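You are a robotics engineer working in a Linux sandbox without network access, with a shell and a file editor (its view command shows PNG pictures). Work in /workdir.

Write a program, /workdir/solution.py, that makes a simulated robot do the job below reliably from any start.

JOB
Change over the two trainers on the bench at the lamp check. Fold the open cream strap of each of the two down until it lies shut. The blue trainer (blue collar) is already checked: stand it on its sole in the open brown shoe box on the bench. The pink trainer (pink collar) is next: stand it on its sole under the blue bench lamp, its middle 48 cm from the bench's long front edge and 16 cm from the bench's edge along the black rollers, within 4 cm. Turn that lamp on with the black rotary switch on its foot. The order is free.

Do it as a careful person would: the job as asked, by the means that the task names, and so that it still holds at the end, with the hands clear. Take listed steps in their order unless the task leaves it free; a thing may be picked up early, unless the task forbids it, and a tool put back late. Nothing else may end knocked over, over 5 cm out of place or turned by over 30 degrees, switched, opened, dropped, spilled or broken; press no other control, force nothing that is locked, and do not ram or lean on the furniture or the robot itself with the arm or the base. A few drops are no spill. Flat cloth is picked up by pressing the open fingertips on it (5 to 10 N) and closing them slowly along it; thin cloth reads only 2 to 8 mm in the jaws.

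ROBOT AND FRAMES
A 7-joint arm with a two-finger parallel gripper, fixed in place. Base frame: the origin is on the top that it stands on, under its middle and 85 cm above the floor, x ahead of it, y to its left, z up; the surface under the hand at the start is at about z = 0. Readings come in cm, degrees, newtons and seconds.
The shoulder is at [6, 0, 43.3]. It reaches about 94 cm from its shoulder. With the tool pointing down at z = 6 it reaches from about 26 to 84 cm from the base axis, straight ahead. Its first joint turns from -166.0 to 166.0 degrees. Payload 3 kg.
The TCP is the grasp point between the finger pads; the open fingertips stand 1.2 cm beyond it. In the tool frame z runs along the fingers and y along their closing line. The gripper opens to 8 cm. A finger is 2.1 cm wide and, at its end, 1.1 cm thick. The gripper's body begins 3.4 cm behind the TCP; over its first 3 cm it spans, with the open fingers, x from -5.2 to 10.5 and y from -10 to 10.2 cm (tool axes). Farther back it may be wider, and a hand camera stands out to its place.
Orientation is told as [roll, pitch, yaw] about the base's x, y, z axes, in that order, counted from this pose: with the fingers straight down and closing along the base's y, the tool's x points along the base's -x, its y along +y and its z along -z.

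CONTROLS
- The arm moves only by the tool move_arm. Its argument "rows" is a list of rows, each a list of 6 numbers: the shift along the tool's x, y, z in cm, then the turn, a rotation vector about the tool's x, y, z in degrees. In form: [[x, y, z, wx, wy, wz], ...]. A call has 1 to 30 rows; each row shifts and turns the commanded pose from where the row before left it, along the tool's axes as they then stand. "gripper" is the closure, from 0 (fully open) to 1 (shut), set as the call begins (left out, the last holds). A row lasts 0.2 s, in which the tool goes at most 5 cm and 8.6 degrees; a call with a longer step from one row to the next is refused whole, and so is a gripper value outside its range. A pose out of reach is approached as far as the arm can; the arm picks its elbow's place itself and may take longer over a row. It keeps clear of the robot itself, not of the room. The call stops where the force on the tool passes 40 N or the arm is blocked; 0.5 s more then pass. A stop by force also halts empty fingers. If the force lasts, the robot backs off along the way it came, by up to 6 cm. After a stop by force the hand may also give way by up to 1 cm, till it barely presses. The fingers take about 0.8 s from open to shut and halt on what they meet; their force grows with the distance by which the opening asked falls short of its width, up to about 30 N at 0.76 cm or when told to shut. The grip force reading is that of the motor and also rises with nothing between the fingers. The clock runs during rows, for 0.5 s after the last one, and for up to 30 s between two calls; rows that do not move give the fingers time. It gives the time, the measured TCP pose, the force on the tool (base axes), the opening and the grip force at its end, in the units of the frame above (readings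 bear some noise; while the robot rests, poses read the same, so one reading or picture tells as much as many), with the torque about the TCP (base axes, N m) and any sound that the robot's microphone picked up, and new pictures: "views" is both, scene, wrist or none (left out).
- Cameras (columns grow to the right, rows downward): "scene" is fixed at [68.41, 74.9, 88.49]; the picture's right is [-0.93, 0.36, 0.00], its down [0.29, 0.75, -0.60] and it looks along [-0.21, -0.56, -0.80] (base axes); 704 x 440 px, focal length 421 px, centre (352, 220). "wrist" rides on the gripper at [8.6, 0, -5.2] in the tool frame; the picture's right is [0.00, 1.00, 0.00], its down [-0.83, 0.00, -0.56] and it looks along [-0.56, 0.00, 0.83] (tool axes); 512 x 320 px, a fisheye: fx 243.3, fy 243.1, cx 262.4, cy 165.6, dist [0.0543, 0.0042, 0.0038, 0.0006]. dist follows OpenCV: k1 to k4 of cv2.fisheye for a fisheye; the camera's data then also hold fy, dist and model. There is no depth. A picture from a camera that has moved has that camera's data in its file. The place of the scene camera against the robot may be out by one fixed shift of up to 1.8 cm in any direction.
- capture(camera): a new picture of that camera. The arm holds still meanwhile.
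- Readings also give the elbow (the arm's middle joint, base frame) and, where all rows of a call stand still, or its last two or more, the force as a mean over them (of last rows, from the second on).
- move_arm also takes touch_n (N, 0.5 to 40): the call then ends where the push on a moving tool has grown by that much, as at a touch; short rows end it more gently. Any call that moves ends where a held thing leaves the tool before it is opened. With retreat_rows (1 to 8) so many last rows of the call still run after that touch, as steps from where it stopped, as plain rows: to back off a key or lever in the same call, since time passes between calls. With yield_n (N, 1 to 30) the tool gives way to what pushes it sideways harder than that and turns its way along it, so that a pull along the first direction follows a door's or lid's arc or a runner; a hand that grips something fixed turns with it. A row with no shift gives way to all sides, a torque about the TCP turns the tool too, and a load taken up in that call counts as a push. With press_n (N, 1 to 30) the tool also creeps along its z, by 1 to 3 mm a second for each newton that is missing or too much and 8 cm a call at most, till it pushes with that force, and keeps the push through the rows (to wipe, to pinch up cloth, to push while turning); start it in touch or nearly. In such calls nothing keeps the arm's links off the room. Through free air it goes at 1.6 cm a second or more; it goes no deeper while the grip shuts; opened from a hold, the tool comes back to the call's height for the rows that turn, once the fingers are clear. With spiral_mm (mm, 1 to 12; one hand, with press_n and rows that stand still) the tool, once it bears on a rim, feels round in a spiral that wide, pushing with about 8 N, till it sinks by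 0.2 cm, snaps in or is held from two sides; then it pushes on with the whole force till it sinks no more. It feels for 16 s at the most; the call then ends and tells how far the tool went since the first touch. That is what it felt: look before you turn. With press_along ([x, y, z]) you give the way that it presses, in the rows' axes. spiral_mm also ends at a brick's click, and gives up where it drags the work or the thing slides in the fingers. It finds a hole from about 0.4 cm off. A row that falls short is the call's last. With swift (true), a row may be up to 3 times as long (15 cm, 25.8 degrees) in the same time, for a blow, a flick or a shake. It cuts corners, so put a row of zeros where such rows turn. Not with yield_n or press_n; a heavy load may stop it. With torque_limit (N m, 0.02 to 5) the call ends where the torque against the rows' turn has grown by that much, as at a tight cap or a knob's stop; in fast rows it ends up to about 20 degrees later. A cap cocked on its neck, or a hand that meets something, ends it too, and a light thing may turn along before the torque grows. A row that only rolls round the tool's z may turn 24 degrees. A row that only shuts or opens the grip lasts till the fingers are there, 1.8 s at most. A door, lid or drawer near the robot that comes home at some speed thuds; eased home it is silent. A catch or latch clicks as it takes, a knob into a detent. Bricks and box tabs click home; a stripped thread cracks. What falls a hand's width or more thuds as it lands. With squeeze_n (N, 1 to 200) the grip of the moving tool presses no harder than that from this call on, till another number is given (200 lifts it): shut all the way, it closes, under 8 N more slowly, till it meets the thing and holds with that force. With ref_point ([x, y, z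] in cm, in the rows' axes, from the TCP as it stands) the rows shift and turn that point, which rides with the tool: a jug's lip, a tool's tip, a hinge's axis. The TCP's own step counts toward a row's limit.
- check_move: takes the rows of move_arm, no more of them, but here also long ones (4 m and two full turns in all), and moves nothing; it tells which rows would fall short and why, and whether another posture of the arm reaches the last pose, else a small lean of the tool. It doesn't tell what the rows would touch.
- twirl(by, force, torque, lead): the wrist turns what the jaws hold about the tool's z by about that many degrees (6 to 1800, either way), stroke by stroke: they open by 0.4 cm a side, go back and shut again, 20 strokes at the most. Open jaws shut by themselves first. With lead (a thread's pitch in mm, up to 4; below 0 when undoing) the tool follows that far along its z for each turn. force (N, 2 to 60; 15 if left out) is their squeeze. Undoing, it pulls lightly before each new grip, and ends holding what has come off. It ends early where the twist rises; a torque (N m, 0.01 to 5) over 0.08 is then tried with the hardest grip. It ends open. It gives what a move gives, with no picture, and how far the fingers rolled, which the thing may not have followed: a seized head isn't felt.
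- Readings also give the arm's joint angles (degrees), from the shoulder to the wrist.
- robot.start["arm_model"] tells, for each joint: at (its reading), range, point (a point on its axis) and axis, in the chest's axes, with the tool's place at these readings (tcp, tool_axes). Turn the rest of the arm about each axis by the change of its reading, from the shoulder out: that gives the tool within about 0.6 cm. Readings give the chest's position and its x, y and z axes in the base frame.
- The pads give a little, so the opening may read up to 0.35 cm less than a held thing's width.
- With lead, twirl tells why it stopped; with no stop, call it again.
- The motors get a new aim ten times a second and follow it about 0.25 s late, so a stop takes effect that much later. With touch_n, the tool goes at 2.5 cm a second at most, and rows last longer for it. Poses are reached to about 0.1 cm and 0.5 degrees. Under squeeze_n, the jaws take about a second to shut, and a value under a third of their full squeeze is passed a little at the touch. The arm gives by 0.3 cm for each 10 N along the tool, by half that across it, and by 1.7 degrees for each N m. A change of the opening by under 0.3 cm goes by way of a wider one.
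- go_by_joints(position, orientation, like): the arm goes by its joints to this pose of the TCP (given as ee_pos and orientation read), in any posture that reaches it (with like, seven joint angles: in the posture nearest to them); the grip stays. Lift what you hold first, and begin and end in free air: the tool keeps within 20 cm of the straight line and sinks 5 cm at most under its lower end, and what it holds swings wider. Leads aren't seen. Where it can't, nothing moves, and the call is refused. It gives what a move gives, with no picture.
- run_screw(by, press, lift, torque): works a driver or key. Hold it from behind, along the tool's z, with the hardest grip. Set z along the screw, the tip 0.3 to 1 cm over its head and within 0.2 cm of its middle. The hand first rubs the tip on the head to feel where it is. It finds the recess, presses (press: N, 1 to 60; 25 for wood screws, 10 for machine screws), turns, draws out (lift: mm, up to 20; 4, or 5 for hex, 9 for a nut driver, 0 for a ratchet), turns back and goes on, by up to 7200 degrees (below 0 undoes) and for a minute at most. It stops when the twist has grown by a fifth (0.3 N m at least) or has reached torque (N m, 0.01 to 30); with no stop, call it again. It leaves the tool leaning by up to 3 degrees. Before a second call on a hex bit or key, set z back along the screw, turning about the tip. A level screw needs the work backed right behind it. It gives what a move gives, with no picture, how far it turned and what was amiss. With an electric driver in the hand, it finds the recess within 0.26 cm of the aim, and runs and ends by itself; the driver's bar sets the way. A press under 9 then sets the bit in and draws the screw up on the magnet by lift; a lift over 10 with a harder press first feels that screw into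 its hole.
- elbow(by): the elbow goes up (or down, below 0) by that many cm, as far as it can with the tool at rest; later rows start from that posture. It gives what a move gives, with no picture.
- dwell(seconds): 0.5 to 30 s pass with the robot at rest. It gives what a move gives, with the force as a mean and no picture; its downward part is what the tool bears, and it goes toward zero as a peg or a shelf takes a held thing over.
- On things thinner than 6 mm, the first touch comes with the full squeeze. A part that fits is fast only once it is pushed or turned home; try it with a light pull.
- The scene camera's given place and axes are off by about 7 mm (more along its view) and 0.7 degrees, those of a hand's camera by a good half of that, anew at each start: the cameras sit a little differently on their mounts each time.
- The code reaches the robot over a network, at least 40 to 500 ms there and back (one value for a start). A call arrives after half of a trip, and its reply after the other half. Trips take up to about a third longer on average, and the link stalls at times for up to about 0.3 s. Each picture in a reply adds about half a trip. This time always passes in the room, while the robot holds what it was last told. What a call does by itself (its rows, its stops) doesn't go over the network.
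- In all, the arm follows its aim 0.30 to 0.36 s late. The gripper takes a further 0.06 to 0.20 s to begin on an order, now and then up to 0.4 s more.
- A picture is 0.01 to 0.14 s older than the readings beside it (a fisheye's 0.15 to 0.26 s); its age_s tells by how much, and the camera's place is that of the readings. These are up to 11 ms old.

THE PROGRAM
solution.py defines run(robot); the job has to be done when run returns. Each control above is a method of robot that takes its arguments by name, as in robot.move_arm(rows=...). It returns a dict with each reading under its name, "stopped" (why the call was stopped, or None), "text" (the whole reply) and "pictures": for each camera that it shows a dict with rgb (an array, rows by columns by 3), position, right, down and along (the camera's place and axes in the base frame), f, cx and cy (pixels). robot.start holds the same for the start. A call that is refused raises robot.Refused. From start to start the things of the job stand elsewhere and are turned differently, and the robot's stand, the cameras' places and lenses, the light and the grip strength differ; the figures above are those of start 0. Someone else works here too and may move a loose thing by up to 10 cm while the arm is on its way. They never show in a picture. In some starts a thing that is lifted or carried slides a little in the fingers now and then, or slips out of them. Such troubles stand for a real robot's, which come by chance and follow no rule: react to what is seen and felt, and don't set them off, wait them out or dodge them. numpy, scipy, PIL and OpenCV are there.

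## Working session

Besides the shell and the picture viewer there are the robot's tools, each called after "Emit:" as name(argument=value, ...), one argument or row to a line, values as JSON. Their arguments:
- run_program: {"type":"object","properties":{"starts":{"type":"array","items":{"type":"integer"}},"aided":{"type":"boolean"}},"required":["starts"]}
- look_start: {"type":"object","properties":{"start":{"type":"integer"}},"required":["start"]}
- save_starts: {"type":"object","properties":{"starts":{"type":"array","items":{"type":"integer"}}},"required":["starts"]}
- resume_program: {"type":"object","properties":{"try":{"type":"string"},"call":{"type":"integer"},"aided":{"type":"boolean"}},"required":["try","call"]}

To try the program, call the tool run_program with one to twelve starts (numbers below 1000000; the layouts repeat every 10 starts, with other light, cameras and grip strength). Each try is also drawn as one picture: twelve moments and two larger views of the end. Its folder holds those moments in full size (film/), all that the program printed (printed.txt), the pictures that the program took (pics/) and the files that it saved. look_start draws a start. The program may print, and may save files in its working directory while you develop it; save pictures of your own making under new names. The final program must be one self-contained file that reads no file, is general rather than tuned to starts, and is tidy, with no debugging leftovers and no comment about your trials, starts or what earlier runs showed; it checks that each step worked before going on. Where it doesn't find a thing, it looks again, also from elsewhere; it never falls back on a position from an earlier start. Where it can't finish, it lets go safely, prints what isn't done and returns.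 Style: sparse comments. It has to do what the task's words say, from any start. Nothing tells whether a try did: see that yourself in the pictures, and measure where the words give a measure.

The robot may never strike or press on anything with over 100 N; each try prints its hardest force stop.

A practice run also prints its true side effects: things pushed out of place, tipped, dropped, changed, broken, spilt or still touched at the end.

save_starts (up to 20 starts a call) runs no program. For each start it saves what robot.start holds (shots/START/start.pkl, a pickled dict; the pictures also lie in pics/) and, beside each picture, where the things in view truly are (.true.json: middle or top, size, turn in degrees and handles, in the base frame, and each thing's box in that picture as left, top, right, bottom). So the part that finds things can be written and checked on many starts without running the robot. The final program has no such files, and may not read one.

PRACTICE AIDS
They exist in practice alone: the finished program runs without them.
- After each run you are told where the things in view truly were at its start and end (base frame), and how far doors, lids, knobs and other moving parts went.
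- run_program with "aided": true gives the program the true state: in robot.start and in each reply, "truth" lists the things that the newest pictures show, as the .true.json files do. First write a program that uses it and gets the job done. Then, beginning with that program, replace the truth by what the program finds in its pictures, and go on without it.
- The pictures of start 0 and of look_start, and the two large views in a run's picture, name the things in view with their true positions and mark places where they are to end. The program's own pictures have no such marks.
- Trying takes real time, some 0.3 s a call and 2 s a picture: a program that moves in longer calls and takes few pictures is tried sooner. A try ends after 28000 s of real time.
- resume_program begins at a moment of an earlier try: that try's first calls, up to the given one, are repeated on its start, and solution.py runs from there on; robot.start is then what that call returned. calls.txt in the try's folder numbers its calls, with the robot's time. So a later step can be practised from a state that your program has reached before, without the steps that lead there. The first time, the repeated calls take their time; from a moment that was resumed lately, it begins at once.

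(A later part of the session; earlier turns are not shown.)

Emit:
run_program(
  starts=[60,61,62,63,64,65,66,67,68,69],
)

```text
start 60: the program ran to its end; ended at 273 s after 135 calls; force stops 0; side effects: none; picture: runs/031_start60/film.png
truly, at the start (base frame, cm): hook-and-loop strap middle [46.8, 3.5, 9.6], turned to 110.1 degrees (shut 0.0, open 120.0); left trainer middle [47.3, -3.4, 6.6], turned -172.0 degrees; box top [76.8, 31.6, 0.4], turned 177.0 degrees; hook-and-loop strap middle [41.1, 31.3, 9.6], turned to 110.1 degrees (shut 0.0, open 120.0); left trainer middle [45.2, 25.7, 6.6], turned -139.0 degrees; bench lamp switch middle [42.0, -31.0, 4.3], turned to 0.0 degrees (shut 0.0, open 60.0); conveyor speed switch middle [69.1, 14.0, 34.0], turned to 0.0 degrees (shut 0.0, open 60.0); ledge lamp switch middle [69.1, 14.0, 42.5], turned to 60.0 degrees (shut 0.0, open 60.0); conveyor stop button middle [76.3, 14.0, 34.0], slid to -0.0 (shut 0.0, open 0.4); heater switch middle [76.3, 14.0, 42.5], turned to 60.0 degrees (shut 0.0, open 60.0); conveyor start button middle [83.5, 14.0, 34.0], slid to -0.0 (shut 0.0, open 0.4); main switch middle [83.5, 14.0, 42.5], turned to 60.0 degrees (shut 0.0, open 60.0); shoe box middle [76.8, 31.6, 7.5], turned 177.0 degrees
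truly, at the end (base frame, cm): hook-and-loop strap middle [77.0, 31.7, 9.8], turned to -0.0 degrees (shut 0.0, open 120.0); left trainer middle [77.7, 31.5, 7.0], turned -3.0 degrees; hook-and-loop strap middle [41.8, -7.5, 9.4], turned to 0.0 degrees (shut 0.0, open 120.0); left trainer middle [41.3, -7.9, 6.6], turned -135.0 degrees; bench lamp switch middle [42.0, -31.0, 4.3], turned to 60.0 degrees (shut 0.0, open 60.0); conveyor speed switch middle [69.1, 14.0, 34.0], turned to 0.0 degrees (shut 0.0, open 60.0); ledge lamp switch middle [69.1, 14.0, 42.5], turned to 60.0 degrees (shut 0.0, open 60.0); lid middle [52.5, -28.0, 14.4], turned 180.0 degrees; conveyor stop button middle [76.3, 14.0, 34.0], slid to -0.0 (shut 0.0, open 0.4); conveyor roller middle [59.6, -16.9, -1.7], turned to 0.0 degrees (shut 0.0, open 360.0); water bottle middle [52.5, -28.0, 7.4], turned 180.0 degrees; heater switch middle [76.3, 14.0, 42.5], turned to 60.0 degrees (shut 0.0, open 60.0); conveyor roller middle [64.6, -16.9, -1.7], turned to 0.0 degrees (shut 0.0, open 360.0); conveyor roller middle [69.7, -16.9, -1.7], turned to 0.0 degrees (shut 0.0, open 360.0); conveyor start button middle [83.5, 14.0, 34.0], slid to -0.0 (shut 0.0, open 0.4); conveyor roller middle [74.8, -16.9, -1.7], turned to 0.0 degrees (shut 0.0, open 360.0)
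truly, parts that move: hook-and-loop strap turns from 0 (shut) to 120 (open) degrees: 110.1 at the start, 110.1 to 110.1 on the way, 110.1 at the end; hook-and-loop strap turns from 0 (shut) to 120 (open) degrees: 110.1 at the start, 110.1 to 110.1 on the way, 110.1 at the end; bench lamp switch turns from 0 (shut) to 60 (open) degrees: 0 at the start, 0 to 60 on the way, 60 at the end; conveyor speed switch turns from 0 (shut) to 60 (open) degrees: 0 at the start, 0 to 0 on the way, 0 at the end; ledge lamp switch turns from 0 (shut) to 60 (open) degrees: 60 at the start, 60 to 60 on the way, 60 at the end; conveyor stop button slides from 0 (shut) to 4 (open) mm: -0 at the start, -0 to -0 on the way, -0 at the end; heater switch turns from 0 (shut) to 60 (open) degrees: 60 at the start, 60 to 60 on the way, 60 at the end; conveyor start button slides from 0 (shut) to 4 (open) mm: -0 at the start, -0 to -0 on the way, -0 at the end

start 61: the program ran to its end; ended at 341 s after 142 calls; force stops 0; side effects: shoe tipped; shoe was dropped, not set down; picture: runs/031_start61/film.png
truly, at the start (base frame, cm): hook-and-loop strap middle [33.0, 34.5, 9.6], turned to 110.1 degrees (shut 0.0, open 120.0); left trainer middle [33.4, 27.6, 6.6], turned -172.0 degrees; box top [33.7, 69.4, 0.5], turned 22.0 degrees; hook-and-loop strap middle [18.5, 53.5, 9.6], turned to 110.1 degrees (shut 0.0, open 120.0); left trainer middle [15.5, 47.2, 6.6], turned 159.0 degrees; bench UV spot top [36.8, 22.6, 0.0], turned -135.0 degrees; bench lamp switch middle [51.6, 7.8, 4.3], turned to 0.0 degrees (shut 0.0, open 60.0); conveyor speed switch middle [38.9, 58.8, 34.0], turned to 0.0 degrees (shut 0.0, open 60.0); ledge lamp switch middle [38.9, 58.8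, 42.5], turned to 60.0 degrees (shut 0.0, open 60.0); conveyor stop button middle [44.0, 63.9, 34.0], slid to -0.0 (shut 0.0, open 0.4); heater switch middle [44.0, 63.9, 42.5], turned to 60.0 degrees (shut 0.0, open 60.0); shoe box middle [33.7, 69.4, 7.6], turned 22.0 degrees; conveyor start button middle [49.1, 69.0, 34.0], slid to -0.0 (shut 0.0, open 0.4); main switch middle [49.1, 69.0, 42.5], turned to 60.0 degrees (shut 0.0, open 60.0)
truly, at the end (base frame, cm): hook-and-loop strap middle [-4.1, 44.2, 9.1], turned to -0.0 degrees (shut 0.0, open 120.0); left trainer middle [-2.5, 45.7, 7.3], turned -27.0 degrees; box top [33.7, 69.4, 0.5], turned 22.0 degrees; hook-and-loop strap middle [19.0, 53.7, 9.1], turned to 120.0 degrees (shut 0.0, open 120.0); left trainer middle [15.5, 47.2, 6.6], turned 159.0 degrees; bench UV spot top [36.8, 22.6, 0.0], turned -135.0 degrees; bench lamp switch middle [51.6, 7.8, 4.3], turned to 0.0 degrees (shut 0.0, open 60.0); conveyor speed switch middle [38.9, 58.8, 34.0], turned to 0.0 degrees (shut 0.0, open 60.0); ledge lamp switch middle [38.9, 58.8, 42.5], turned to 60.0 degrees (shut 0.0, open 60.0); conveyor stop button middle [44.0, 63.9, 34.0], slid to -0.0 (shut 0.0, open 0.4)
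truly, parts that move: hook-and-loop strap turns from 0 (shut) to 120 (open) degrees: 110.1 at the start, 110.1 to 110.1 on the way, 110.1 at the end; hook-and-loop strap turns from 0 (shut) to 120 (open) degrees: 110.1 at the start, 110.1 to 120 on the way, 120 at the end; bench lamp switch turns from 0 (shut) to 60 (open) degrees: 0 at the start, 0 to 0 on the way, 0 at the end; conveyor speed switch turns from 0 (shut) to 60 (open) degrees: 0 at the start, 0 to 0 on the way, 0 at the end; ledge lamp switch turns from 0 (shut) to 60 (open) degrees: 60 at the start, 60 to 60 on the way, 60 at the end; conveyor stop button slides from 0 (shut) to 4 (open) mm: -0 at the start, -0 to -0 on the way, -0 at the end; heater switch turns from 0 (shut) to 60 (open) degrees: 60 at the start, 60 to 60 on the way, 60 at the end; conveyor start button slides from 0 (shut) to 4 (open) mm: -0 at the start, -0 to -0 on the way, -0 at the end
the blue trainer slipped out of the fingers
the blue trainer was not found
the blue trainer was not found
the blue trainer was not found
Not done: stand the blue trainer in the box
Not done: shut the strap of the pink trainer
Not done: turn the lamp on
Not done: stand the pink trainer under the lamp

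start 62: the program ran to its end; ended at 343 s after 181 calls; force stops 0; side effects: none; picture: runs/031_start62/film.png
truly, at the start (base frame, cm): hook-and-loop strap middle [36.3, 16.4, 9.6], turned to 110.1 degrees (shut 0.0, open 120.0); left trainer middle [34.0, 22.9, 6.6], turned 24.0 degrees; hook-and-loop strap middle [19.0, 54.4, 9.6], turned to 110.1 degrees (shut 0.0, open 120.0); left trainer middle [15.6, 48.4, 6.6], turned 155.0 degrees; bench lamp switch middle [51.6, 7.8, 4.3], turned to 0.0 degrees (shut 0.0, open 60.0); lid middle [56.9, 17.3, 14.4], turned -135.0 degrees; water bottle middle [56.9, 17.3, 7.4], turned -135.0 degrees; conveyor speed switch middle [38.9, 58.8, 34.0], turned to 0.0 degrees (shut 0.0, open 60.0); ledge lamp switch middle [38.9, 58.8, 42.5], turned to 60.0 degrees (shut 0.0, open 60.0); conveyor stop button middle [44.0, 63.9, 34.0], slid to -0.0 (shut 0.0, open 0.4); conveyor roller middle [54.1, 30.2, -1.7], turned to 0.0 degrees (shut 0.0, open 360.0); heater switch middle [44.0, 63.9, 42.5], turned to 60.0 degrees (shut 0.0, open 60.0); conveyor roller middle [57.7, 33.8, -1.7], turned to 0.0 degrees (shut 0.0, open 360.0); conveyor roller middle [61.2, 37.4, -1.7], turned to 0.0 degrees (shut 0.0, open 360.0); outfeed curtain strip middle [74.2, 49.8, 11.2], turned to -0.0 degrees (shut 0.0, open 80.0); conveyor start button middle [49.1, 69.0, 34.0], slid to -0.0 (shut 0.0, open 0.4)
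truly, at the end (base frame, cm): hook-and-loop strap middle [34.5, 72.3, 9.8], turned to -0.0 degrees (shut 0.0, open 120.0); left trainer middle [35.2, 72.4, 7.0], turned 18.0 degrees; hook-and-loop strap middle [34.4, 24.4, 9.4], turned to -0.0 degrees (shut 0.0, open 120.0); left trainer middle [34.7, 23.7, 6.6], turned -60.0 degrees; bench lamp switch middle [51.6, 7.8, 4.3], turned to 59.9 degrees (shut 0.0, open 60.0); conveyor speed switch middle [38.9, 58.8, 34.0], turned to 0.0 degrees (shut 0.0, open 60.0); ledge lamp switch middle [38.9, 58.8, 42.5], turned to 60.0 degrees (shut 0.0, open 60.0); lid middle [56.9, 17.3, 14.4], turned -135.0 degrees; conveyor stop button middle [44.0, 63.9, 34.0], slid to -0.0 (shut 0.0, open 0.4); conveyor roller middle [54.1, 30.2, -1.7], turned to 0.0 degrees (shut 0.0, open 360.0); water bottle middle [56.9, 17.3, 7.4], turned -135.0 degrees; heater switch middle [44.0, 63.9, 42.5], turned to 60.0 degrees (shut 0.0, open 60.0); conveyor roller middle [57.7, 33.8, -1.7], turned to 0.0 degrees (shut 0.0, open 360.0); conveyor roller middle [61.2, 37.4, -1.7], turned to 0.0 degrees (shut 0.0, open 360.0); conveyor start button middle [49.1, 69.0, 34.0], slid to -0.0 (shut 0.0, open 0.4); cement cup middle [38.2, -2.8, 2.5], turned -135.0 degrees
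truly, parts that move: hook-and-loop strap turns from 0 (shut) to 120 (open) degrees: 110.1 at the start, 110.1 to 110.1 on the way, 110.1 at the end; hook-and-loop strap turns from 0 (shut) to 120 (open) degrees: 110.1 at the start, 11.3 to 110.1 on the way, 11.3 at the end; bench lamp switch turns from 0 (shut) to 60 (open) degrees: 0 at the start, 0 to 59.9 on the way, 59.9 at the end; conveyor speed switch turns from 0 (shut) to 60 (open) degrees: 0 at the start, 0 to 0 on the way, 0 at the end; ledge lamp switch turns from 0 (shut) to 60 (open) degrees: 60 at the start, 60 to 60 on the way, 60 at the end; conveyor stop button slides from 0 (shut) to 4 (open) mm: -0 at the start, -0 to -0 on the way, -0 at the end; conveyor roller turns from 0 (shut) to 360 (open) degrees: 0 at the start, 0 to 0 on the way, 0 at the end; heater switch turns from 0 (shut) to 60 (open) degrees: 60 at the start, 60 to 60 on the way, 60 at the end

start 63: the program ran to its end; ended at 327 s after 166 calls; force stops 0; side effects: none; picture: runs/031_start63/film.png
truly, at the start (base frame, cm): hook-and-loop strap middle [40.8, -13.1, 9.6], turned to 110.1 degrees (shut 0.0, open 120.0); left trainer middle [43.2, -6.6, 6.6], turned -16.0 degrees; box top [74.5, 26.9, 0.5], turned -56.0 degrees; hook-and-loop strap middle [40.5, 35.0, 9.6], turned to 110.1 degrees (shut 0.0, open 120.0); left trainer middle [39.9, 28.1, 6.6], turned 180.0 degrees; bench UV spot top [42.0, -10.0, 0.0], turned 180.0 degrees; bench lamp switch middle [42.0, -31.0, 4.3], turned to 0.0 degrees (shut 0.0, open 60.0); lid middle [52.5, -28.0, 14.4], turned 180.0 degrees; water bottle middle [52.5, -28.0, 7.4], turned 180.0 degrees; outfeed curtain strip middle [87.6, -28.3, 11.2],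 turned to -0.0 degrees (shut 0.0, open 80.0); outfeed curtain strip middle [87.6, -17.3, 11.2], turned to -0.0 degrees (shut 0.0, open 80.0); conveyor roller middle [64.6, -16.9, -1.7], turned to 0.0 degrees (shut 0.0, open 360.0); conveyor roller middle [59.6, -16.9, -1.7], turned to 0.0 degrees (shut 0.0, open 360.0); conveyor roller middle [69.7, -16.9, -1.7], turned to 0.0 degrees (shut 0.0, open 360.0); conveyor roller middle [74.8, -16.9, -1.7], turned to -0.0 degrees (shut 0.0, open 360.0); cement crumb middle [54.0, -40.3, 0.9], turned 180.0 degrees
truly, at the end (base frame, cm): hook-and-loop strap middle [74.5, 27.1, 9.9], turned to -0.0 degrees (shut 0.0, open 120.0); left trainer middle [74.8, 26.5, 7.1], turned -56.0 degrees; box top [74.6, 26.7, 0.5], turned -56.0 degrees; hook-and-loop strap middle [42.2, -7.0, 9.4], turned to -0.0 degrees (shut 0.0, open 120.0); left trainer middle [41.7, -7.4, 6.6], turned -135.0 degrees; bench lamp switch middle [42.0, -31.0, 4.3], turned to 60.0 degrees (shut 0.0, open 60.0); conveyor speed switch middle [69.1, 14.0, 34.0], turned to 0.0 degrees (shut 0.0, open 60.0); ledge lamp switch middle [69.1, 14.0, 42.5], turned to 60.0 degrees (shut 0.0, open 60.0); lid middle [52.5, -28.0, 14.4], turned 180.0 degrees; conveyor stop button middle [76.3, 14.0, 34.0], slid to -0.0 (shut 0.0, open 0.4); conveyor roller middle [59.6, -16.9, -1.7], turned to 0.0 degrees (shut 0.0, open 360.0); water bottle middle [52.5, -28.0, 7.4], turned 180.0 degrees; heater switch middle [76.3, 14.0, 42.5], turned to 60.0 degrees (shut 0.0, open 60.0); conveyor roller middle [64.6, -16.9, -1.7], turned to 0.0 degrees (shut 0.0, open 360.0); conveyor roller middle [69.7, -16.9, -1.7], turned to 0.0 degrees (shut 0.0, open 360.0); conveyor start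 button middle [83.5, 14.0, 34.0], slid to -0.0 (shut 0.0, open 0.4)
truly, parts that move: hook-and-loop strap turns from 0 (shut) to 120 (open) degrees: 110.1 at the start, 110.1 to 110.1 on the way, 110.1 at the end; hook-and-loop strap turns from 0 (shut) to 120 (open) degrees: 110.1 at the start, 110.1 to 110.1 on the way, 110.1 at the end; bench lamp switch turns from 0 (shut) to 60 (open) degrees: 0 at the start, 0 to 60 on the way, 60 at the end; outfeed curtain strip turns from 0 (shut) to 80 (open) degrees: -0 at the start, -0 to -0 on the way, -0 at the end; outfeed curtain strip turns from 0 (shut) to 80 (open) degrees: -0 at the start, -0 to -0 on the way, -0 at the end; conveyor roller turns from 0 (shut) to 360 (open) degrees: 0 at the start, 0 to 0 on the way, 0 at the end; conveyor roller turns from 0 (shut) to 360 (open) degrees: 0 at the start, 0 to 0 on the way, 0 at the end; conveyor roller turns from 0 (shut) to 360 (open) degrees: 0 at the start, 0 to 0 on the way, 0 at the end

start 64: the program ran to its end; ended at 619 s after 227 calls; force stops 0; side effects: none; picture: runs/031_start64/film.png
truly, at the start (base frame, cm): hook-and-loop strap middle [24.9, -31.8, 9.6], turned to 110.1 degrees (shut 0.0, open 120.0); left trainer middle [19.6, -36.3, 6.6], turned 135.0 degrees; hook-and-loop strap middle [45.3, -17.7, 9.6], turned to 110.1 degrees (shut 0.0, open 120.0); left trainer middle [43.9, -10.9, 6.6], turned 17.0 degrees; bench UV spot top [19.1, -33.2, 0.0], turned 135.0 degrees; bench lamp switch middle [4.3, -48.1, 4.3], turned to 0.0 degrees (shut 0.0, open 60.0); conveyor speed switch middle [55.2, -35.4, 34.0], turned to 0.0 degrees (shut 0.0, open 60.0); lid middle [13.8, -53.4, 14.4], turned 135.0 degrees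; ledge lamp switch middle [55.2, -35.4, 42.5], turned to 60.0 degrees (shut 0.0, open 60.0); conveyor stop button middle [60.3, -40.5, 34.0], slid to -0.0 (shut 0.0, open 0.4); conveyor roller middle [26.6, -50.5, -1.7], turned to 0.0 degrees (shut 0.0, open 360.0); conveyor roller middle [30.2, -54.1, -1.7], turned to 0.0 degrees (shut 0.0, open 360.0); water bottle middle [13.8, -53.4, 7.4], turned 135.0 degrees; heater switch middle [60.3, -40.5, 42.5], turned to 60.0 degrees (shut 0.0, open 60.0); conveyor roller middle [33.8, -57.7, -1.7], turned to 0.0 degrees (shut 0.0, open 360.0); conveyor start button middle [65.4, -45.6, 34.0], slid to -0.0 (shut 0.0, open 0.4)
truly, at the end (base frame, cm): hook-and-loop strap middle [68.0, -29.9, 9.8], turned to -0.0 degrees (shut 0.0, open 120.0); left trainer middle [67.5, -29.4, 7.0], turned 143.0 degrees; hook-and-loop strap middle [21.3, -31.6, 9.4], turned to -0.0 degrees (shut 0.0, open 120.0); left trainer middle [20.7, -31.3, 6.6], turned 165.0 degrees; bench lamp switch middle [4.3, -48.1, 4.3], turned to 0.0 degrees (shut 0.0, open 60.0); conveyor speed switch middle [55.2, -35.4, 34.0], turned to 0.0 degrees (shut 0.0, open 60.0); ledge lamp switch middle [55.2, -35.4, 42.5], turned to 60.0 degrees (shut 0.0, open 60.0); lid middle [13.8, -53.4, 14.4], turned 135.0 degrees; conveyor stop button middle [60.3, -40.5, 34.0], slid to -0.0 (shut 0.0, open 0.4); conveyor roller middle [26.6, -50.5, -1.7], turned to 0.0 degrees (shut 0.0, open 360.0); water bottle middle [13.8, -53.4, 7.4], turned 135.0 degrees; heater switch middle [60.3, -40.5, 42.5], turned to 60.0 degrees (shut 0.0, open 60.0); conveyor roller middle [30.2, -54.1, -1.7], turned to 0.0 degrees (shut 0.0, open 360.0); conveyor roller middle [33.8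, -57.7, -1.7], turned to 0.0 degrees (shut 0.0, open 360.0); conveyor start button middle [65.4, -45.6, 34.0], slid to -0.0 (shut 0.0, open 0.4); cement cup middle [-6.4, -34.6, 2.5], turned 135.0 degrees
truly, parts that move: hook-and-loop strap turns from 0 (shut) to 120 (open) degrees: 110.1 at the start, 110.1 to 110.1 on the way, 110.1 at the end; hook-and-loop strap turns from 0 (shut) to 120 (open) degrees: 110.1 at the start, 110.1 to 110.1 on the way, 110.1 at the end; bench lamp switch turns from 0 (shut) to 60 (open) degrees: 0 at the start, 0 to 0 on the way, 0 at the end; conveyor speed switch turns from 0 (shut) to 60 (open) degrees: 0 at the start, 0 to 0 on the way, 0 at the end; ledge lamp switch turns from 0 (shut) to 60 (open) degrees: 60 at the start, 60 to 60 on the way, 60 at the end; conveyor stop button slides from 0 (shut) to 4 (open) mm: -0 at the start, -0 to -0 on the way, -0 at the end; conveyor roller turns from 0 (shut) to 360 (open) degrees: 0 at the start, 0 to 0 on the way, 0 at the end; conveyor roller turns from 0 (shut) to 360 (open) degrees: 0 at the start, 0 to 0 on the way, 0 at the end
no grasp suits the blue trainer
the pink trainer slid in the fingers
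the arm found no clear way
no grasp suits the blue trainer
the arm found no clear way
the blue trainer met something on its way down
the blue trainer slid in the fingers
the arm found no clear way
Not done: turn the lamp on

start 65: the program ran to its end; ended at 351 s after 189 calls; force stops 0; side effects: none; picture: runs/031_start65/film.png
truly, at the start (base frame, cm): hook-and-loop strap middle [21.1, 30.6, 9.6], turned to 110.1 degrees (shut 0.0, open 120.0); left trainer middle [28.0, 29.9, 6.6], turned -91.0 degrees; box top [32.4, 75.7, 0.4], turned -127.0 degrees; hook-and-loop strap middle [5.1, 45.9, 9.6], turned to 110.1 degrees (shut 0.0, open 120.0); left trainer middle [11.2, 49.2, 6.6], turned -58.0 degrees; bench UV spot top [36.8, 22.6, 0.0], turned -135.0 degrees; bench lamp switch middle [51.6, 7.8, 4.3], turned to 0.0 degrees (shut 0.0, open 60.0); lid middle [56.9, 17.3, 14.4], turned -135.0 degrees; glue syringe middle [24.3, -4.2, 1.1], turned -131.0 degrees; conveyor speed switch middle [38.9, 58.8, 34.0], turned to 0.0 degrees (shut 0.0, open 60.0); cement cup middle [38.2, -2.8, 2.5], turned -135.0 degrees; water bottle middle [56.9, 17.3, 7.4], turned -135.0 degrees; ledge lamp switch middle [38.9, 58.8, 42.5], turned to 60.0 degrees (shut 0.0, open 60.0); conveyor roller middle [54.1, 30.2, -1.7], turned to 0.0 degrees (shut 0.0, open 360.0); lid middle [46.7, -11.3, 14.4], turned -135.0 degrees; crepe rubber block middle [30.1, -10.2, 1.1], turned -123.0 degrees
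truly, at the end (base frame, cm): hook-and-loop strap middle [31.4, 75.4, 9.8], turned to -0.0 degrees (shut 0.0, open 120.0); left trainer middle [31.8, 76.0, 7.0], turned 65.0 degrees; hook-and-loop strap middle [34.8, 25.1, 9.4], turned to -0.0 degrees (shut 0.0, open 120.0); left trainer middle [34.7, 24.4, 6.6], turned -90.0 degrees; bench lamp switch middle [51.6, 7.8, 4.3], turned to 59.9 degrees (shut 0.0, open 60.0); conveyor speed switch middle [38.9, 58.8, 34.0], turned to 0.0 degrees (shut 0.0, open 60.0); lid middle [56.9, 17.3, 14.4], turned -135.0 degrees; ledge lamp switch middle [38.9, 58.8, 42.5], turned to 60.0 degrees (shut 0.0, open 60.0); conveyor stop button middle [44.0, 63.9, 34.0], slid to -0.0 (shut 0.0, open 0.4); conveyor roller middle [54.1, 30.2, -1.7], turned to 0.0 degrees (shut 0.0, open 360.0); water bottle middle [56.9, 17.3, 7.4], turned -135.0 degrees; heater switch middle [44.0, 63.9, 42.5], turned to 60.0 degrees (shut 0.0, open 60.0); conveyor roller middle [57.7, 33.8, -1.7], turned to 0.0 degrees (shut 0.0, open 360.0); conveyor roller middle [61.2, 37.4, -1.7], turned to 0.0 degrees (shut 0.0, open 360.0); conveyor start button middle [49.1, 69.0, 34.0], slid to -0.0 (shut 0.0, open 0.4); cement cup middle [38.2, -2.8, 2.5], turned -135.0 degrees
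truly, parts that move: hook-and-loop strap turns from 0 (shut) to 120 (open) degrees: 110.1 at the start, -0 to 110.1 on the way, -0 at the end; hook-and-loop strap turns from 0 (shut) to 120 (open) degrees: 110.1 at the start, 110.1 to 110.1 on the way, 110.1 at the end; bench lamp switch turns from 0 (shut) to 60 (open) degrees: 0 at the start, 0 to 59.9 on the way, 59.9 at the end; conveyor speed switch turns from 0 (shut) to 60 (open) degrees: 0 at the start, 0 to 0 on the way, 0 at the end; ledge lamp switch turns from 0 (shut) to 60 (open) degrees: 60 at the start, 60 to 60 on the way, 60 at the end; conveyor roller turns from 0 (shut) to 360 (open) degrees: 0 at the start, 0 to 0 on the way, 0 at the end; conveyor stop button slides from 0 (shut) to 4 (open) mm: -0 at the start, -0 to -0 on the way, -0 at the end; heater switch turns from 0 (shut) to 60 (open) degrees: 60 at the start, 60 to 60 on the way, 60 at the end
the strap of the blue trainer did not shut
the arm was stopped on its way
the blue trainer slid in the fingers

start 66: the program ran to its end; ended at 376 s after 159 calls; force stops 0; side effects: none; picture: runs/031_start66/film.png
truly, at the start (base frame, cm): hook-and-loop strap middle [23.2, 27.2, 9.6], turned to 110.1 degrees (shut 0.0, open 120.0); left trainer middle [30.1, 27.0, 6.6], turned -87.0 degrees; box top [33.8, 69.0, 0.5], turned 113.0 degrees; hook-and-loop strap middle [10.4, 40.2, 9.6], turned to 110.1 degrees (shut 0.0, open 120.0); left trainer middle [10.4, 47.1, 6.6], turned 4.0 degrees; bench UV spot top [36.8, 22.6, 0.0], turned -135.0 degrees; bench lamp switch middle [51.6, 7.8, 4.3], turned to 0.0 degrees (shut 0.0, open 60.0)
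truly, at the end (base frame, cm): hook-and-loop strap middle [33.6, 69.2, 9.9], turned to -0.0 degrees (shut 0.0, open 120.0); left trainer middle [33.9, 68.6, 7.2], turned -54.0 degrees; box top [33.8, 69.1, 0.5], turned 113.0 degrees; hook-and-loop strap middle [34.4, 24.4, 9.4], turned to -0.0 degrees (shut 0.0, open 120.0); left trainer middle [34.4, 23.7, 6.6], turned -75.0 degrees; bench lamp switch middle [51.6, 7.8, 4.3], turned to 59.9 degrees (shut 0.0, open 60.0); conveyor speed switch middle [38.9, 58.8, 34.0], turned to 0.0 degrees (shut 0.0, open 60.0); ledge lamp switch middle [38.9, 58.8, 42.5], turned to 60.0 degrees (shut 0.0, open 60.0); lid middle [56.9, 17.3, 14.4], turned -135.0 degrees; conveyor stop button middle [44.0, 63.9, 34.0], slid to -0.0 (shut 0.0, open 0.4); conveyor roller middle [54.1, 30.2, -1.7], turned to 0.0 degrees (shut 0.0, open 360.0); water bottle middle [56.9, 17.3, 7.4], turned -135.0 degrees; heater switch middle [44.0, 63.9, 42.5], turned to 60.0 degrees (shut 0.0, open 60.0); conveyor roller middle [57.7, 33.8, -1.7], turned to 0.0 degrees (shut 0.0, open 360.0); shoe box middle [33.7, 69.1, 7.6], turned 113.0 degrees; conveyor roller middle [61.2, 37.4, -1.7], turned to -0.0 degrees (shut 0.0, open 360.0)
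truly, parts that move: hook-and-loop strap turns from 0 (shut) to 120 (open) degrees: 110.1 at the start, 110.1 to 110.1 on the way, 110.1 at the end; hook-and-loop strap turns from 0 (shut) to 120 (open) degrees: 110.1 at the start, 110.1 to 110.1 on the way, 110.1 at the end; bench lamp switch turns from 0 (shut) to 60 (open) degrees: 0 at the start, 0 to 59.9 on the way, 59.9 at the end; conveyor speed switch turns from 0 (shut) to 60 (open) degrees: 0 at the start, 0 to 0 on the way, 0 at the end; ledge lamp switch turns from 0 (shut) to 60 (open) degrees: 60 at the start, 60 to 60 on the way, 60 at the end; conveyor stop button slides from 0 (shut) to 4 (open) mm: -0 at the start, -0 to -0 on the way, -0 at the end; heater switch turns from 0 (shut) to 60 (open) degrees: 60 at the start, 60 to 60 on the way, 60 at the end; conveyor start button slides from 0 (shut) to 4 (open) mm: -0 at the start, -0 to -0 on the way, -0 at the end
the fingers did not get behind the strap

start 67: the program ran to its end; ended at 261 s after 143 calls; force stops 0; side effects: none; picture: runs/031_start67/film.png
truly, at the start (base frame, cm): hook-and-loop strap middle [34.1, 35.8, 9.6], turned to 110.1 degrees (shut 0.0, open 120.0); left trainer middle [35.0, 28.9, 6.6], turned -168.0 degrees; hook-and-loop strap middle [14.5, 38.1, 9.6], turned to 110.1 degrees (shut 0.0, open 120.0); left trainer middle [11.8, 44.4, 6.6], turned 28.0 degrees; bench UV spot top [36.8, 22.6, 0.0], turned -135.0 degrees; bench lamp switch middle [51.6, 7.8, 4.3], turned to 0.0 degrees (shut 0.0, open 60.0); lid middle [56.9, 17.3, 14.4], turned -135.0 degrees; water bottle middle [56.9, 17.3, 7.4], turned -135.0 degrees; scrap tin middle [66.5, 7.8, 3.0], turned -135.0 degrees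; cement crumb middle [66.7, 9.7, 0.9], turned -135.0 degrees; cement crumb middle [64.6, 7.6, 0.9], turned -121.0 degrees; cement crumb middle [68.4, 7.9, 0.9], turned -107.0 degrees; outfeed curtain strip middle [82.0, 42.0, 11.2], turned to -0.0 degrees (shut 0.0, open 80.0); cement crumb middle [66.4, 5.9, 0.9], turned -93.0 degrees; outfeed curtain strip middle [89.7, 34.2, 11.2], turned to -0.0 degrees (shut 0.0, open 80.0); outfeed curtain strip middle [74.2, 49.8, 11.2], turned to -0.0 degrees (shut 0.0, open 80.0)
truly, at the end (base frame, cm): hook-and-loop strap middle [32.9, 76.1, 9.8], turned to -0.0 degrees (shut 0.0, open 120.0); left trainer middle [32.5, 75.6, 7.0], turned -121.0 degrees; hook-and-loop strap middle [35.2, 24.4, 9.4], turned to -0.0 degrees (shut 0.0, open 120.0); left trainer middle [35.2, 23.7, 6.6], turned -74.0 degrees; bench lamp switch middle [51.6, 7.8, 4.3], turned to 60.0 degrees (shut 0.0, open 60.0); conveyor speed switch middle [38.9, 58.8, 34.0], turned to 0.0 degrees (shut 0.0, open 60.0); lid middle [56.9, 17.3, 14.4], turned -135.0 degrees; ledge lamp switch middle [38.9, 58.8, 42.5], turned to 60.0 degrees (shut 0.0, open 60.0); conveyor stop button middle [44.0, 63.9, 34.0], slid to -0.0 (shut 0.0, open 0.4); conveyor roller middle [54.1, 30.2, -1.7], turned to 0.0 degrees (shut 0.0, open 360.0); water bottle middle [56.9, 17.3, 7.4], turned -135.0 degrees; heater switch middle [44.0, 63.9, 42.5], turned to 60.0 degrees (shut 0.0, open 60.0); conveyor roller middle [57.7, 33.8, -1.7], turned to 0.0 degrees (shut 0.0, open 360.0); conveyor roller middle [61.2, 37.3, -1.7], turned to 0.0 degrees (shut 0.0, open 360.0); conveyor start button middle [49.1, 69.0, 34.0], slid to -0.0 (shut 0.0, open 0.4); cement cup middle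 [38.2, -2.8, 2.5], turned -135.0 degrees
truly, parts that move: hook-and-loop strap turns from 0 (shut) to 120 (open) degrees: 110.1 at the start, 110.1 to 110.1 on the way, 110.1 at the end; hook-and-loop strap turns from 0 (shut) to 120 (open) degrees: 110.1 at the start, 110.1 to 110.1 on the way, 110.1 at the end; bench lamp switch turns from 0 (shut) to 60 (open) degrees: 0 at the start, 0 to 60 on the way, 60 at the end; outfeed curtain strip turns from 0 (shut) to 80 (open) degrees: -0 at the start, -0 to -0 on the way, -0 at the end; outfeed curtain strip turns from 0 (shut) to 80 (open) degrees: -0 at the start, -0 to -0 on the way, -0 at the end; outfeed curtain strip turns from 0 (shut) to 80 (open) degrees: -0 at the start, -0 to -0 on the way, -0 at the end; ledge lamp switch turns from 0 (shut) to 60 (open) degrees: 60 at the start, 60 to 60 on the way, 60 at the end; conveyor speed switch turns from 0 (shut) to 60 (open) degrees: 0 at the start, 0 to 0 on the way, 0 at the end

start 68: the program ran to its end; ended at 304 s after 136 calls; force stops 0; side effects: none; picture: runs/031_start68/film.png
truly, at the start (base frame, cm): hook-and-loop strap middle [26.9, 43.6, 9.6], turned to 110.1 degrees (shut 0.0, open 120.0); left trainer middle [32.3, 39.4, 6.6], turned -123.0 degrees; box top [33.9, 72.1, 0.4], turned -135.0 degrees; hook-and-loop strap middle [11.3, 54.3, 9.6], turned to 110.1 degrees (shut 0.0, open 120.0); left trainer middle [16.0, 59.4, 6.6], turned -37.0 degrees; bench UV spot top [40.3, 26.2, 0.0], turned -135.0 degrees; bench lamp switch middle [55.1, 11.3, 4.3], turned to 0.0 degrees (shut 0.0, open 60.0); lid middle [60.5, 20.9, 14.4], turned -135.0 degrees; water bottle middle [60.5, 20.9, 7.4], turned -135.0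 degrees; conveyor roller middle [57.6, 33.7, -1.7], turned to 0.0 degrees (shut 0.0, open 360.0); conveyor roller middle [61.2, 37.3, -1.7], turned to 0.0 degrees (shut 0.0, open 360.0); conveyor speed switch middle [42.5, 62.3, 34.0], turned to 0.0 degrees (shut 0.0, open 60.0); conveyor roller middle [64.8, 40.9, -1.7], turned to 0.0 degrees (shut 0.0, open 360.0); outfeed curtain strip middle [77.7, 53.3, 11.2], turned to -0.0 degrees (shut 0.0, open 80.0); outfeed curtain strip middle [69.9, 61.1, 11.2], turned to -0.0 degrees (shut 0.0, open 80.0); conveyor roller middle [68.4, 44.5, -1.7], turned to 0.0 degrees (shut 0.0, open 360.0)
truly, at the end (base frame, cm): hook-and-loop strap middle [34.3, 72.6, 9.8], turned to -0.0 degrees (shut 0.0, open 120.0); left trainer middle [34.9, 73.1, 7.0], turned 45.0 degrees; hook-and-loop strap middle [38.5, 27.8, 9.4], turned to 0.0 degrees (shut 0.0, open 120.0); left trainer middle [38.4, 27.1, 6.6], turned -90.0 degrees; bench lamp switch middle [55.1, 11.3, 4.3], turned to 60.0 degrees (shut 0.0, open 60.0); conveyor speed switch middle [42.5, 62.3, 34.0], turned to 0.0 degrees (shut 0.0, open 60.0); ledge lamp switch middle [42.5, 62.3, 42.5], turned to 60.0 degrees (shut 0.0, open 60.0); lid middle [60.5, 20.9, 14.4], turned -135.0 degrees; conveyor stop button middle [47.6, 67.4, 34.0], slid to -0.0 (shut 0.0, open 0.4); conveyor roller middle [57.6, 33.7, -1.7], turned to 0.0 degrees (shut 0.0, open 360.0); water bottle middle [60.5, 20.9, 7.4], turned -135.0 degrees; heater switch middle [47.6, 67.4, 42.5], turned to 60.0 degrees (shut 0.0, open 60.0); conveyor roller middle [61.2, 37.3, -1.7], turned to 0.0 degrees (shut 0.0, open 360.0); shoe box middle [34.0, 72.2, 7.5], turned -135.0 degrees; conveyor roller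 middle [64.8, 40.9, -1.7], turned to 0.0 degrees (shut 0.0, open 360.0); conveyor start button middle [52.6, 72.5, 34.0], slid to -0.0 (shut 0.0, open 0.4)
truly, parts that move: hook-and-loop strap turns from 0 (shut) to 120 (open) degrees: 110.1 at the start, 110.1 to 110.1 on the way, 110.1 at the end; hook-and-loop strap turns from 0 (shut) to 120 (open) degrees: 110.1 at the start, -0 to 110.1 on the way, -0 at the end; bench lamp switch turns from 0 (shut) to 60 (open) degrees: 0 at the start, 0 to 60 on the way, 60 at the end; conveyor roller turns from 0 (shut) to 360 (open) degrees: 0 at the start, 0 to 0 on the way, 0 at the end; conveyor roller turns from 0 (shut) to 360 (open) degrees: 0 at the start, 0 to 0 on the way, 0 at the end; conveyor speed switch turns from 0 (shut) to 60 (open) degrees: 0 at the start, 0 to 0 on the way, 0 at the end; conveyor roller turns from 0 (shut) to 360 (open) degrees: 0 at the start, 0 to 0 on the way, 0 at the end; outfeed curtain strip turns from 0 (shut) to 80 (open) degrees: -0 at the start, -0 to -0 on the way, -0 at the end

start 69: the program ran to its end; ended at 333 s after 179 calls; force stops 0; side effects: none; picture: runs/031_start69/film.png
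truly, at the start (base frame, cm): hook-and-loop strap middle [38.6, 33.8, 9.6], turned to 110.1 degrees (shut 0.0, open 120.0); left trainer middle [32.5, 30.6, 6.6], turned 122.0 degrees; box top [33.9, 69.5, 0.5], turned -92.0 degrees; hook-and-loop strap middle [6.5, 58.2, 9.6], turned to 110.1 degrees (shut 0.0, open 120.0); left trainer middle [6.2, 51.3, 6.6], turned -178.0 degrees; bench lamp switch middle [51.6, 7.8, 4.3], turned to 0.0 degrees (shut 0.0, open 60.0); lid middle [56.9, 17.3, 14.4], turned -135.0 degrees; water bottle middle [56.9, 17.3, 7.4], turned -135.0 degrees; scrap tin middle [66.5, 7.8, 3.0], turned -135.0 degrees; cement crumb middle [66.7, 9.7, 0.9], turned -135.0 degrees; cement crumb middle [64.6, 7.6, 0.9], turned -121.0 degrees; cement crumb middle [68.4, 7.9, 0.9], turned -107.0 degrees; cement crumb middle [66.4, 5.9, 0.9], turned -93.0 degrees; conveyor roller middle [54.1, 30.2, -1.7], turned to 0.0 degrees (shut 0.0, open 360.0); outfeed curtain strip middle [89.7, 34.2, 11.2], turned to -0.0 degrees (shut 0.0, open 80.0); conveyor roller middle [57.7, 33.8, -1.7], turned to 0.0 degrees (shut 0.0, open 360.0)
truly, at the end (base frame, cm): hook-and-loop strap middle [34.0, 70.0, 9.9], turned to -0.0 degrees (shut 0.0, open 120.0); left trainer middle [33.9, 69.3, 7.1], turned -92.0 degrees; hook-and-loop strap middle [34.8, 24.9, 9.4], turned to -0.0 degrees (shut 0.0, open 120.0); left trainer middle [34.7, 24.2, 6.6], turned -90.0 degrees; bench lamp switch middle [51.6, 7.8, 4.3], turned to 59.9 degrees (shut 0.0, open 60.0); conveyor speed switch middle [38.9, 58.8, 34.0], turned to 0.0 degrees (shut 0.0, open 60.0); ledge lamp switch middle [38.9, 58.8, 42.5], turned to 60.0 degrees (shut 0.0, open 60.0); lid middle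 [56.9, 17.3, 14.4], turned -135.0 degrees; conveyor stop button middle [44.0, 63.9, 34.0], slid to -0.0 (shut 0.0, open 0.4); conveyor roller middle [54.1, 30.2, -1.7], turned to 0.0 degrees (shut 0.0, open 360.0); water bottle middle [56.9, 17.3, 7.4], turned -135.0 degrees; heater switch middle [44.0, 63.9, 42.5], turned to 60.0 degrees (shut 0.0, open 60.0); conveyor roller middle [57.7, 33.8, -1.7], turned to 0.0 degrees (shut 0.0, open 360.0); conveyor roller middle [61.2, 37.3, -1.7], turned to -0.0 degrees (shut 0.0, open 360.0); conveyor start button middle [49.1, 69.0, 34.0], slid to -0.0 (shut 0.0, open 0.4); shoe box middle [33.8, 69.6, 7.6], turned -92.0 degrees
truly, parts that move: hook-and-loop strap turns from 0 (shut) to 120 (open) degrees: 110.1 at the start, 110.1 to 110.1 on the way, 110.1 at the end; hook-and-loop strap turns from 0 (shut) to 120 (open) degrees: 110.1 at the start, 110.1 to 110.1 on the way, 110.1 at the end; bench lamp switch turns from 0 (shut) to 60 (open) degrees: 0 at the start, 0 to 59.9 on the way, 59.9 at the end; conveyor roller turns from 0 (shut) to 360 (open) degrees: 0 at the start, 0 to 0 on the way, 0 at the end; outfeed curtain strip turns from 0 (shut) to 80 (open) degrees: -0 at the start, -0 to -0 on the way, -0 at the end; conveyor roller turns from 0 (shut) to 360 (open) degrees: 0 at the start, 0 to 0 on the way, 0 at the end; ledge lamp switch turns from 0 (shut) to 60 (open) degrees: 60 at the start, 60 to 60 on the way, 60 at the end; conveyor speed switch turns from 0 (shut) to 60 (open) degrees: 0 at the start, 0 to 0 on the way, 0 at the end
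the strap of the blue trainer did not shut
```

View /workdir/runs/031_start61/film.png

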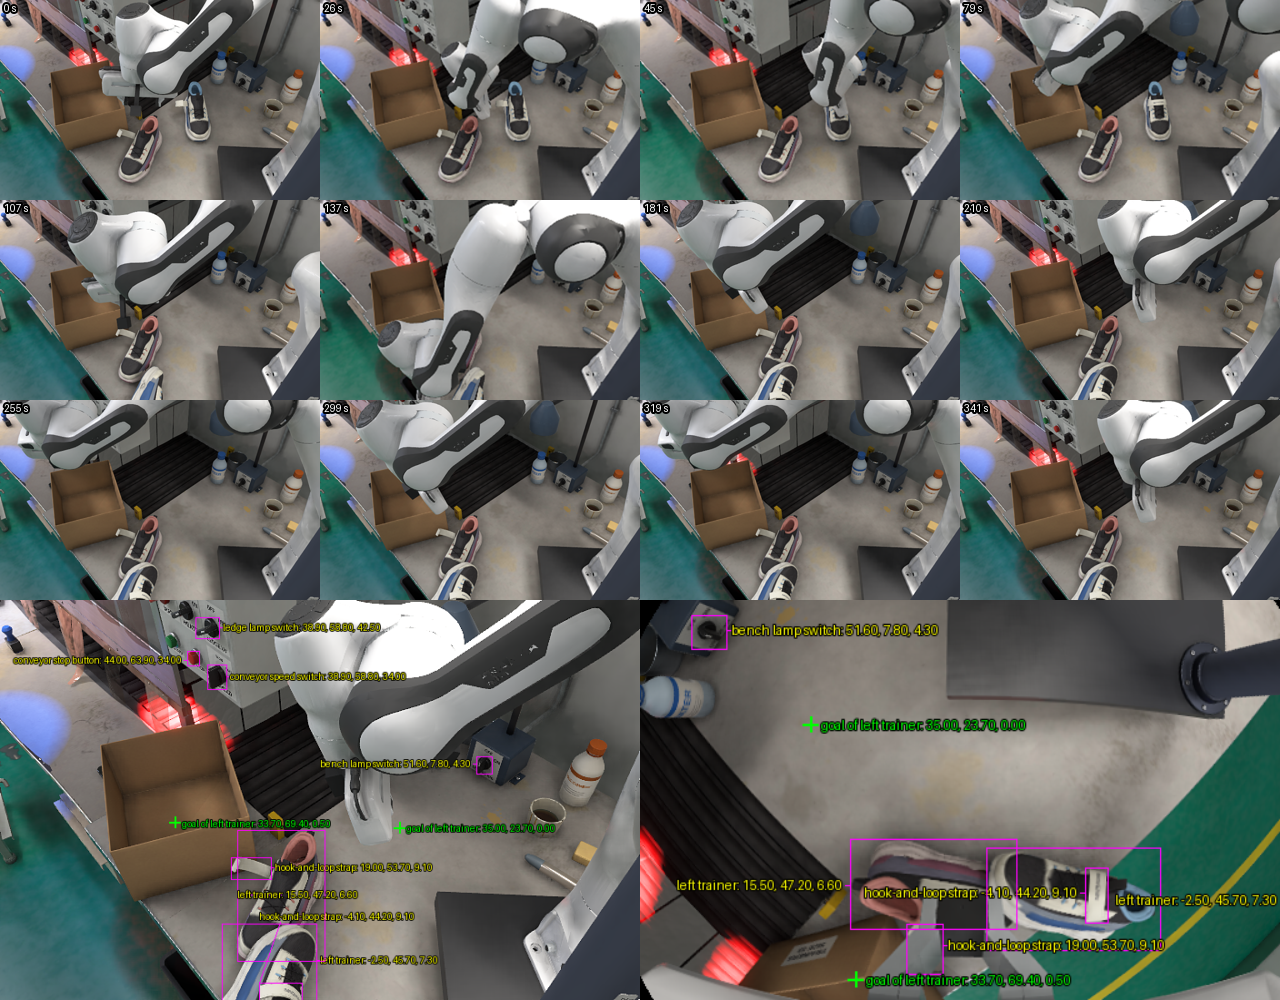

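```bash
cd /workdir; ls runs/031_start61 runs/031_start61/pics runs/031_start61/film; cut -c1-170 runs/031_start61/calls.txt | sed -n 15,75p
```

```text
runs/031_start61:
calls.txt
film
film.png
pics
printed.txt
solution.py

runs/031_start61/film:
00_0s.png
01_26s.png
02_45s.png
03_79s.png
04_107s.png
05_137s.png
06_181s.png
07_210s.png
08_255s.png
09_299s.png
10_319s.png
11_341s.png

runs/031_start61/pics:
000_scene.json
000_scene.png
000_wrist.json
000_wrist.png
001_scene.json
001_scene.png
002_wrist.json
002_wrist.png
005_scene.json
005_scene.png
006_wrist.json
006_wrist.png
011_scene.json
011_scene.png
012_wrist.json
012_wrist.png
016_scene.json
016_scene.png
017_wrist.json
017_wrist.png
030_scene.json
030_scene.png
031_wrist.json
031_wrist.png
038_scene.json
038_scene.png
039_wrist.json
039_wrist.png
050_scene.json
050_scene.png
051_wrist.json
051_wrist.png
057_scene.json
057_scene.png
058_wrist.json
058_wrist.png
064_scene.json
064_scene.png
065_wrist.json
065_wrist.png
069_scene.json
069_scene.png
070_wrist.json
070_wrist.png
080_scene.json
080_scene.png
081_wrist.json
081_wrist.png
091_scene.json
091_scene.png
092_wrist.json
092_wrist.png
094_scene.json
094_scene.png
095_wrist.json
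095_wrist.png
097_scene.json
097_scene.png
098_wrist.json
098_wrist.png
100_scene.json
100_scene.png
101_wrist.json
101_wrist.png
104_scene.json
104_scene.png
105_wrist.json
105_wrist.png
110_scene.json
110_scene.png
111_wrist.json
111_wrist.png
112_scene.json
112_scene.png
113_wrist.json
113_wrist.png
115_scene.json
115_scene.png
116_wrist.json
116_wrist.png
118_scene.json
118_scene.png
119_wrist.json
119_wrist.png
121_scene.json
121_scene.png
122_wrist.json
122_wrist.png
124_scene.json
124_scene.png
125_wrist.json
125_wrist.png
128_scene.json
128_scene.png
129_wrist.json
129_wrist.png
134_scene.json
134_scene.png
135_wrist.json
135_wrist.png
136_scene.json
136_scene.png
137_wrist.json
137_wrist.png
139_scene.json
139_scene.png
140_wrist.json
140_wrist.png
142_scene.json
142_scene.png
143_wrist.json
143_wrist.png
146_scene.json
146_scene.png
147_wrist.json
147_wrist.png
149_scene.json
149_scene.png
150_wrist.json
150_wrist.png
154_scene.json
154_scene.png
155_wrist.json
155_wrist.png
159_scene.json
159_scene.png
160_wrist.json
160_wrist.png
161_scene.json
161_scene.png
162_wrist.json
162_wrist.png
15 29.6 s move_arm
16 31.6 s move_arm
17 33.8 s move_arm
18 36.0 s move_arm
19 38.3 s move_arm
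20 40.5 s move_arm
21 42.7 s move_arm
22 45.0 s move_arm
23 47.3 s move_arm
24 47.7 s capture
25 48.3 s capture
26 52.7 s go_by_joints
27 55.5 s go_by_joints
28 57.4 s go_by_joints
29 58.8 s go_by_joints
30 59.2 s capture
31 59.9 s capture
32 71.8 s go_by_joints
33 74.8 s go_by_joints
34 77.0 s go_by_joints
35 79.0 s go_by_joints
36 81.2 s go_by_joints
37 83.0 s go_by_joints
38 84.9 s go_by_joints
39 85.3 s capture
40 86.0 s capture
41 88.5 s move_arm
42 91.7 s move_arm
43 93.3 s move_arm
44 95.1 s move_arm
45 95.5 s capture
46 96.2 s capture
47 99.8 s go_by_joints
48 101.7 s go_by_joints
49 104.3 s go_by_joints
50 107.0 s move_arm
51 107.5 s capture
52 108.2 s capture
53 116.7 s go_by_joints
54 118.8 s go_by_joints
55 119.2 s capture
56 119.8 s capture
57 123.3 s go_by_joints
58 125.1 s move_arm
59 129.3 s move_arm
60 136.3 s move_arm
61 139.4 s move_arm
62 141.6 s move_arm
63 143.7 s go_by_joints
64 144.1 s capture
65 144.8 s capture
66 148.9 s go_by_joints
67 150.1 s move_arm
68 154.2 s move_arm
69 161.3 s move_arm
70 164.3 s move_arm
71 166.5 s move_arm
72 168.7 s go_by_joints
73 169.1 s capture
74 169.8 s capture
75 174.8 s go_by_joints
```

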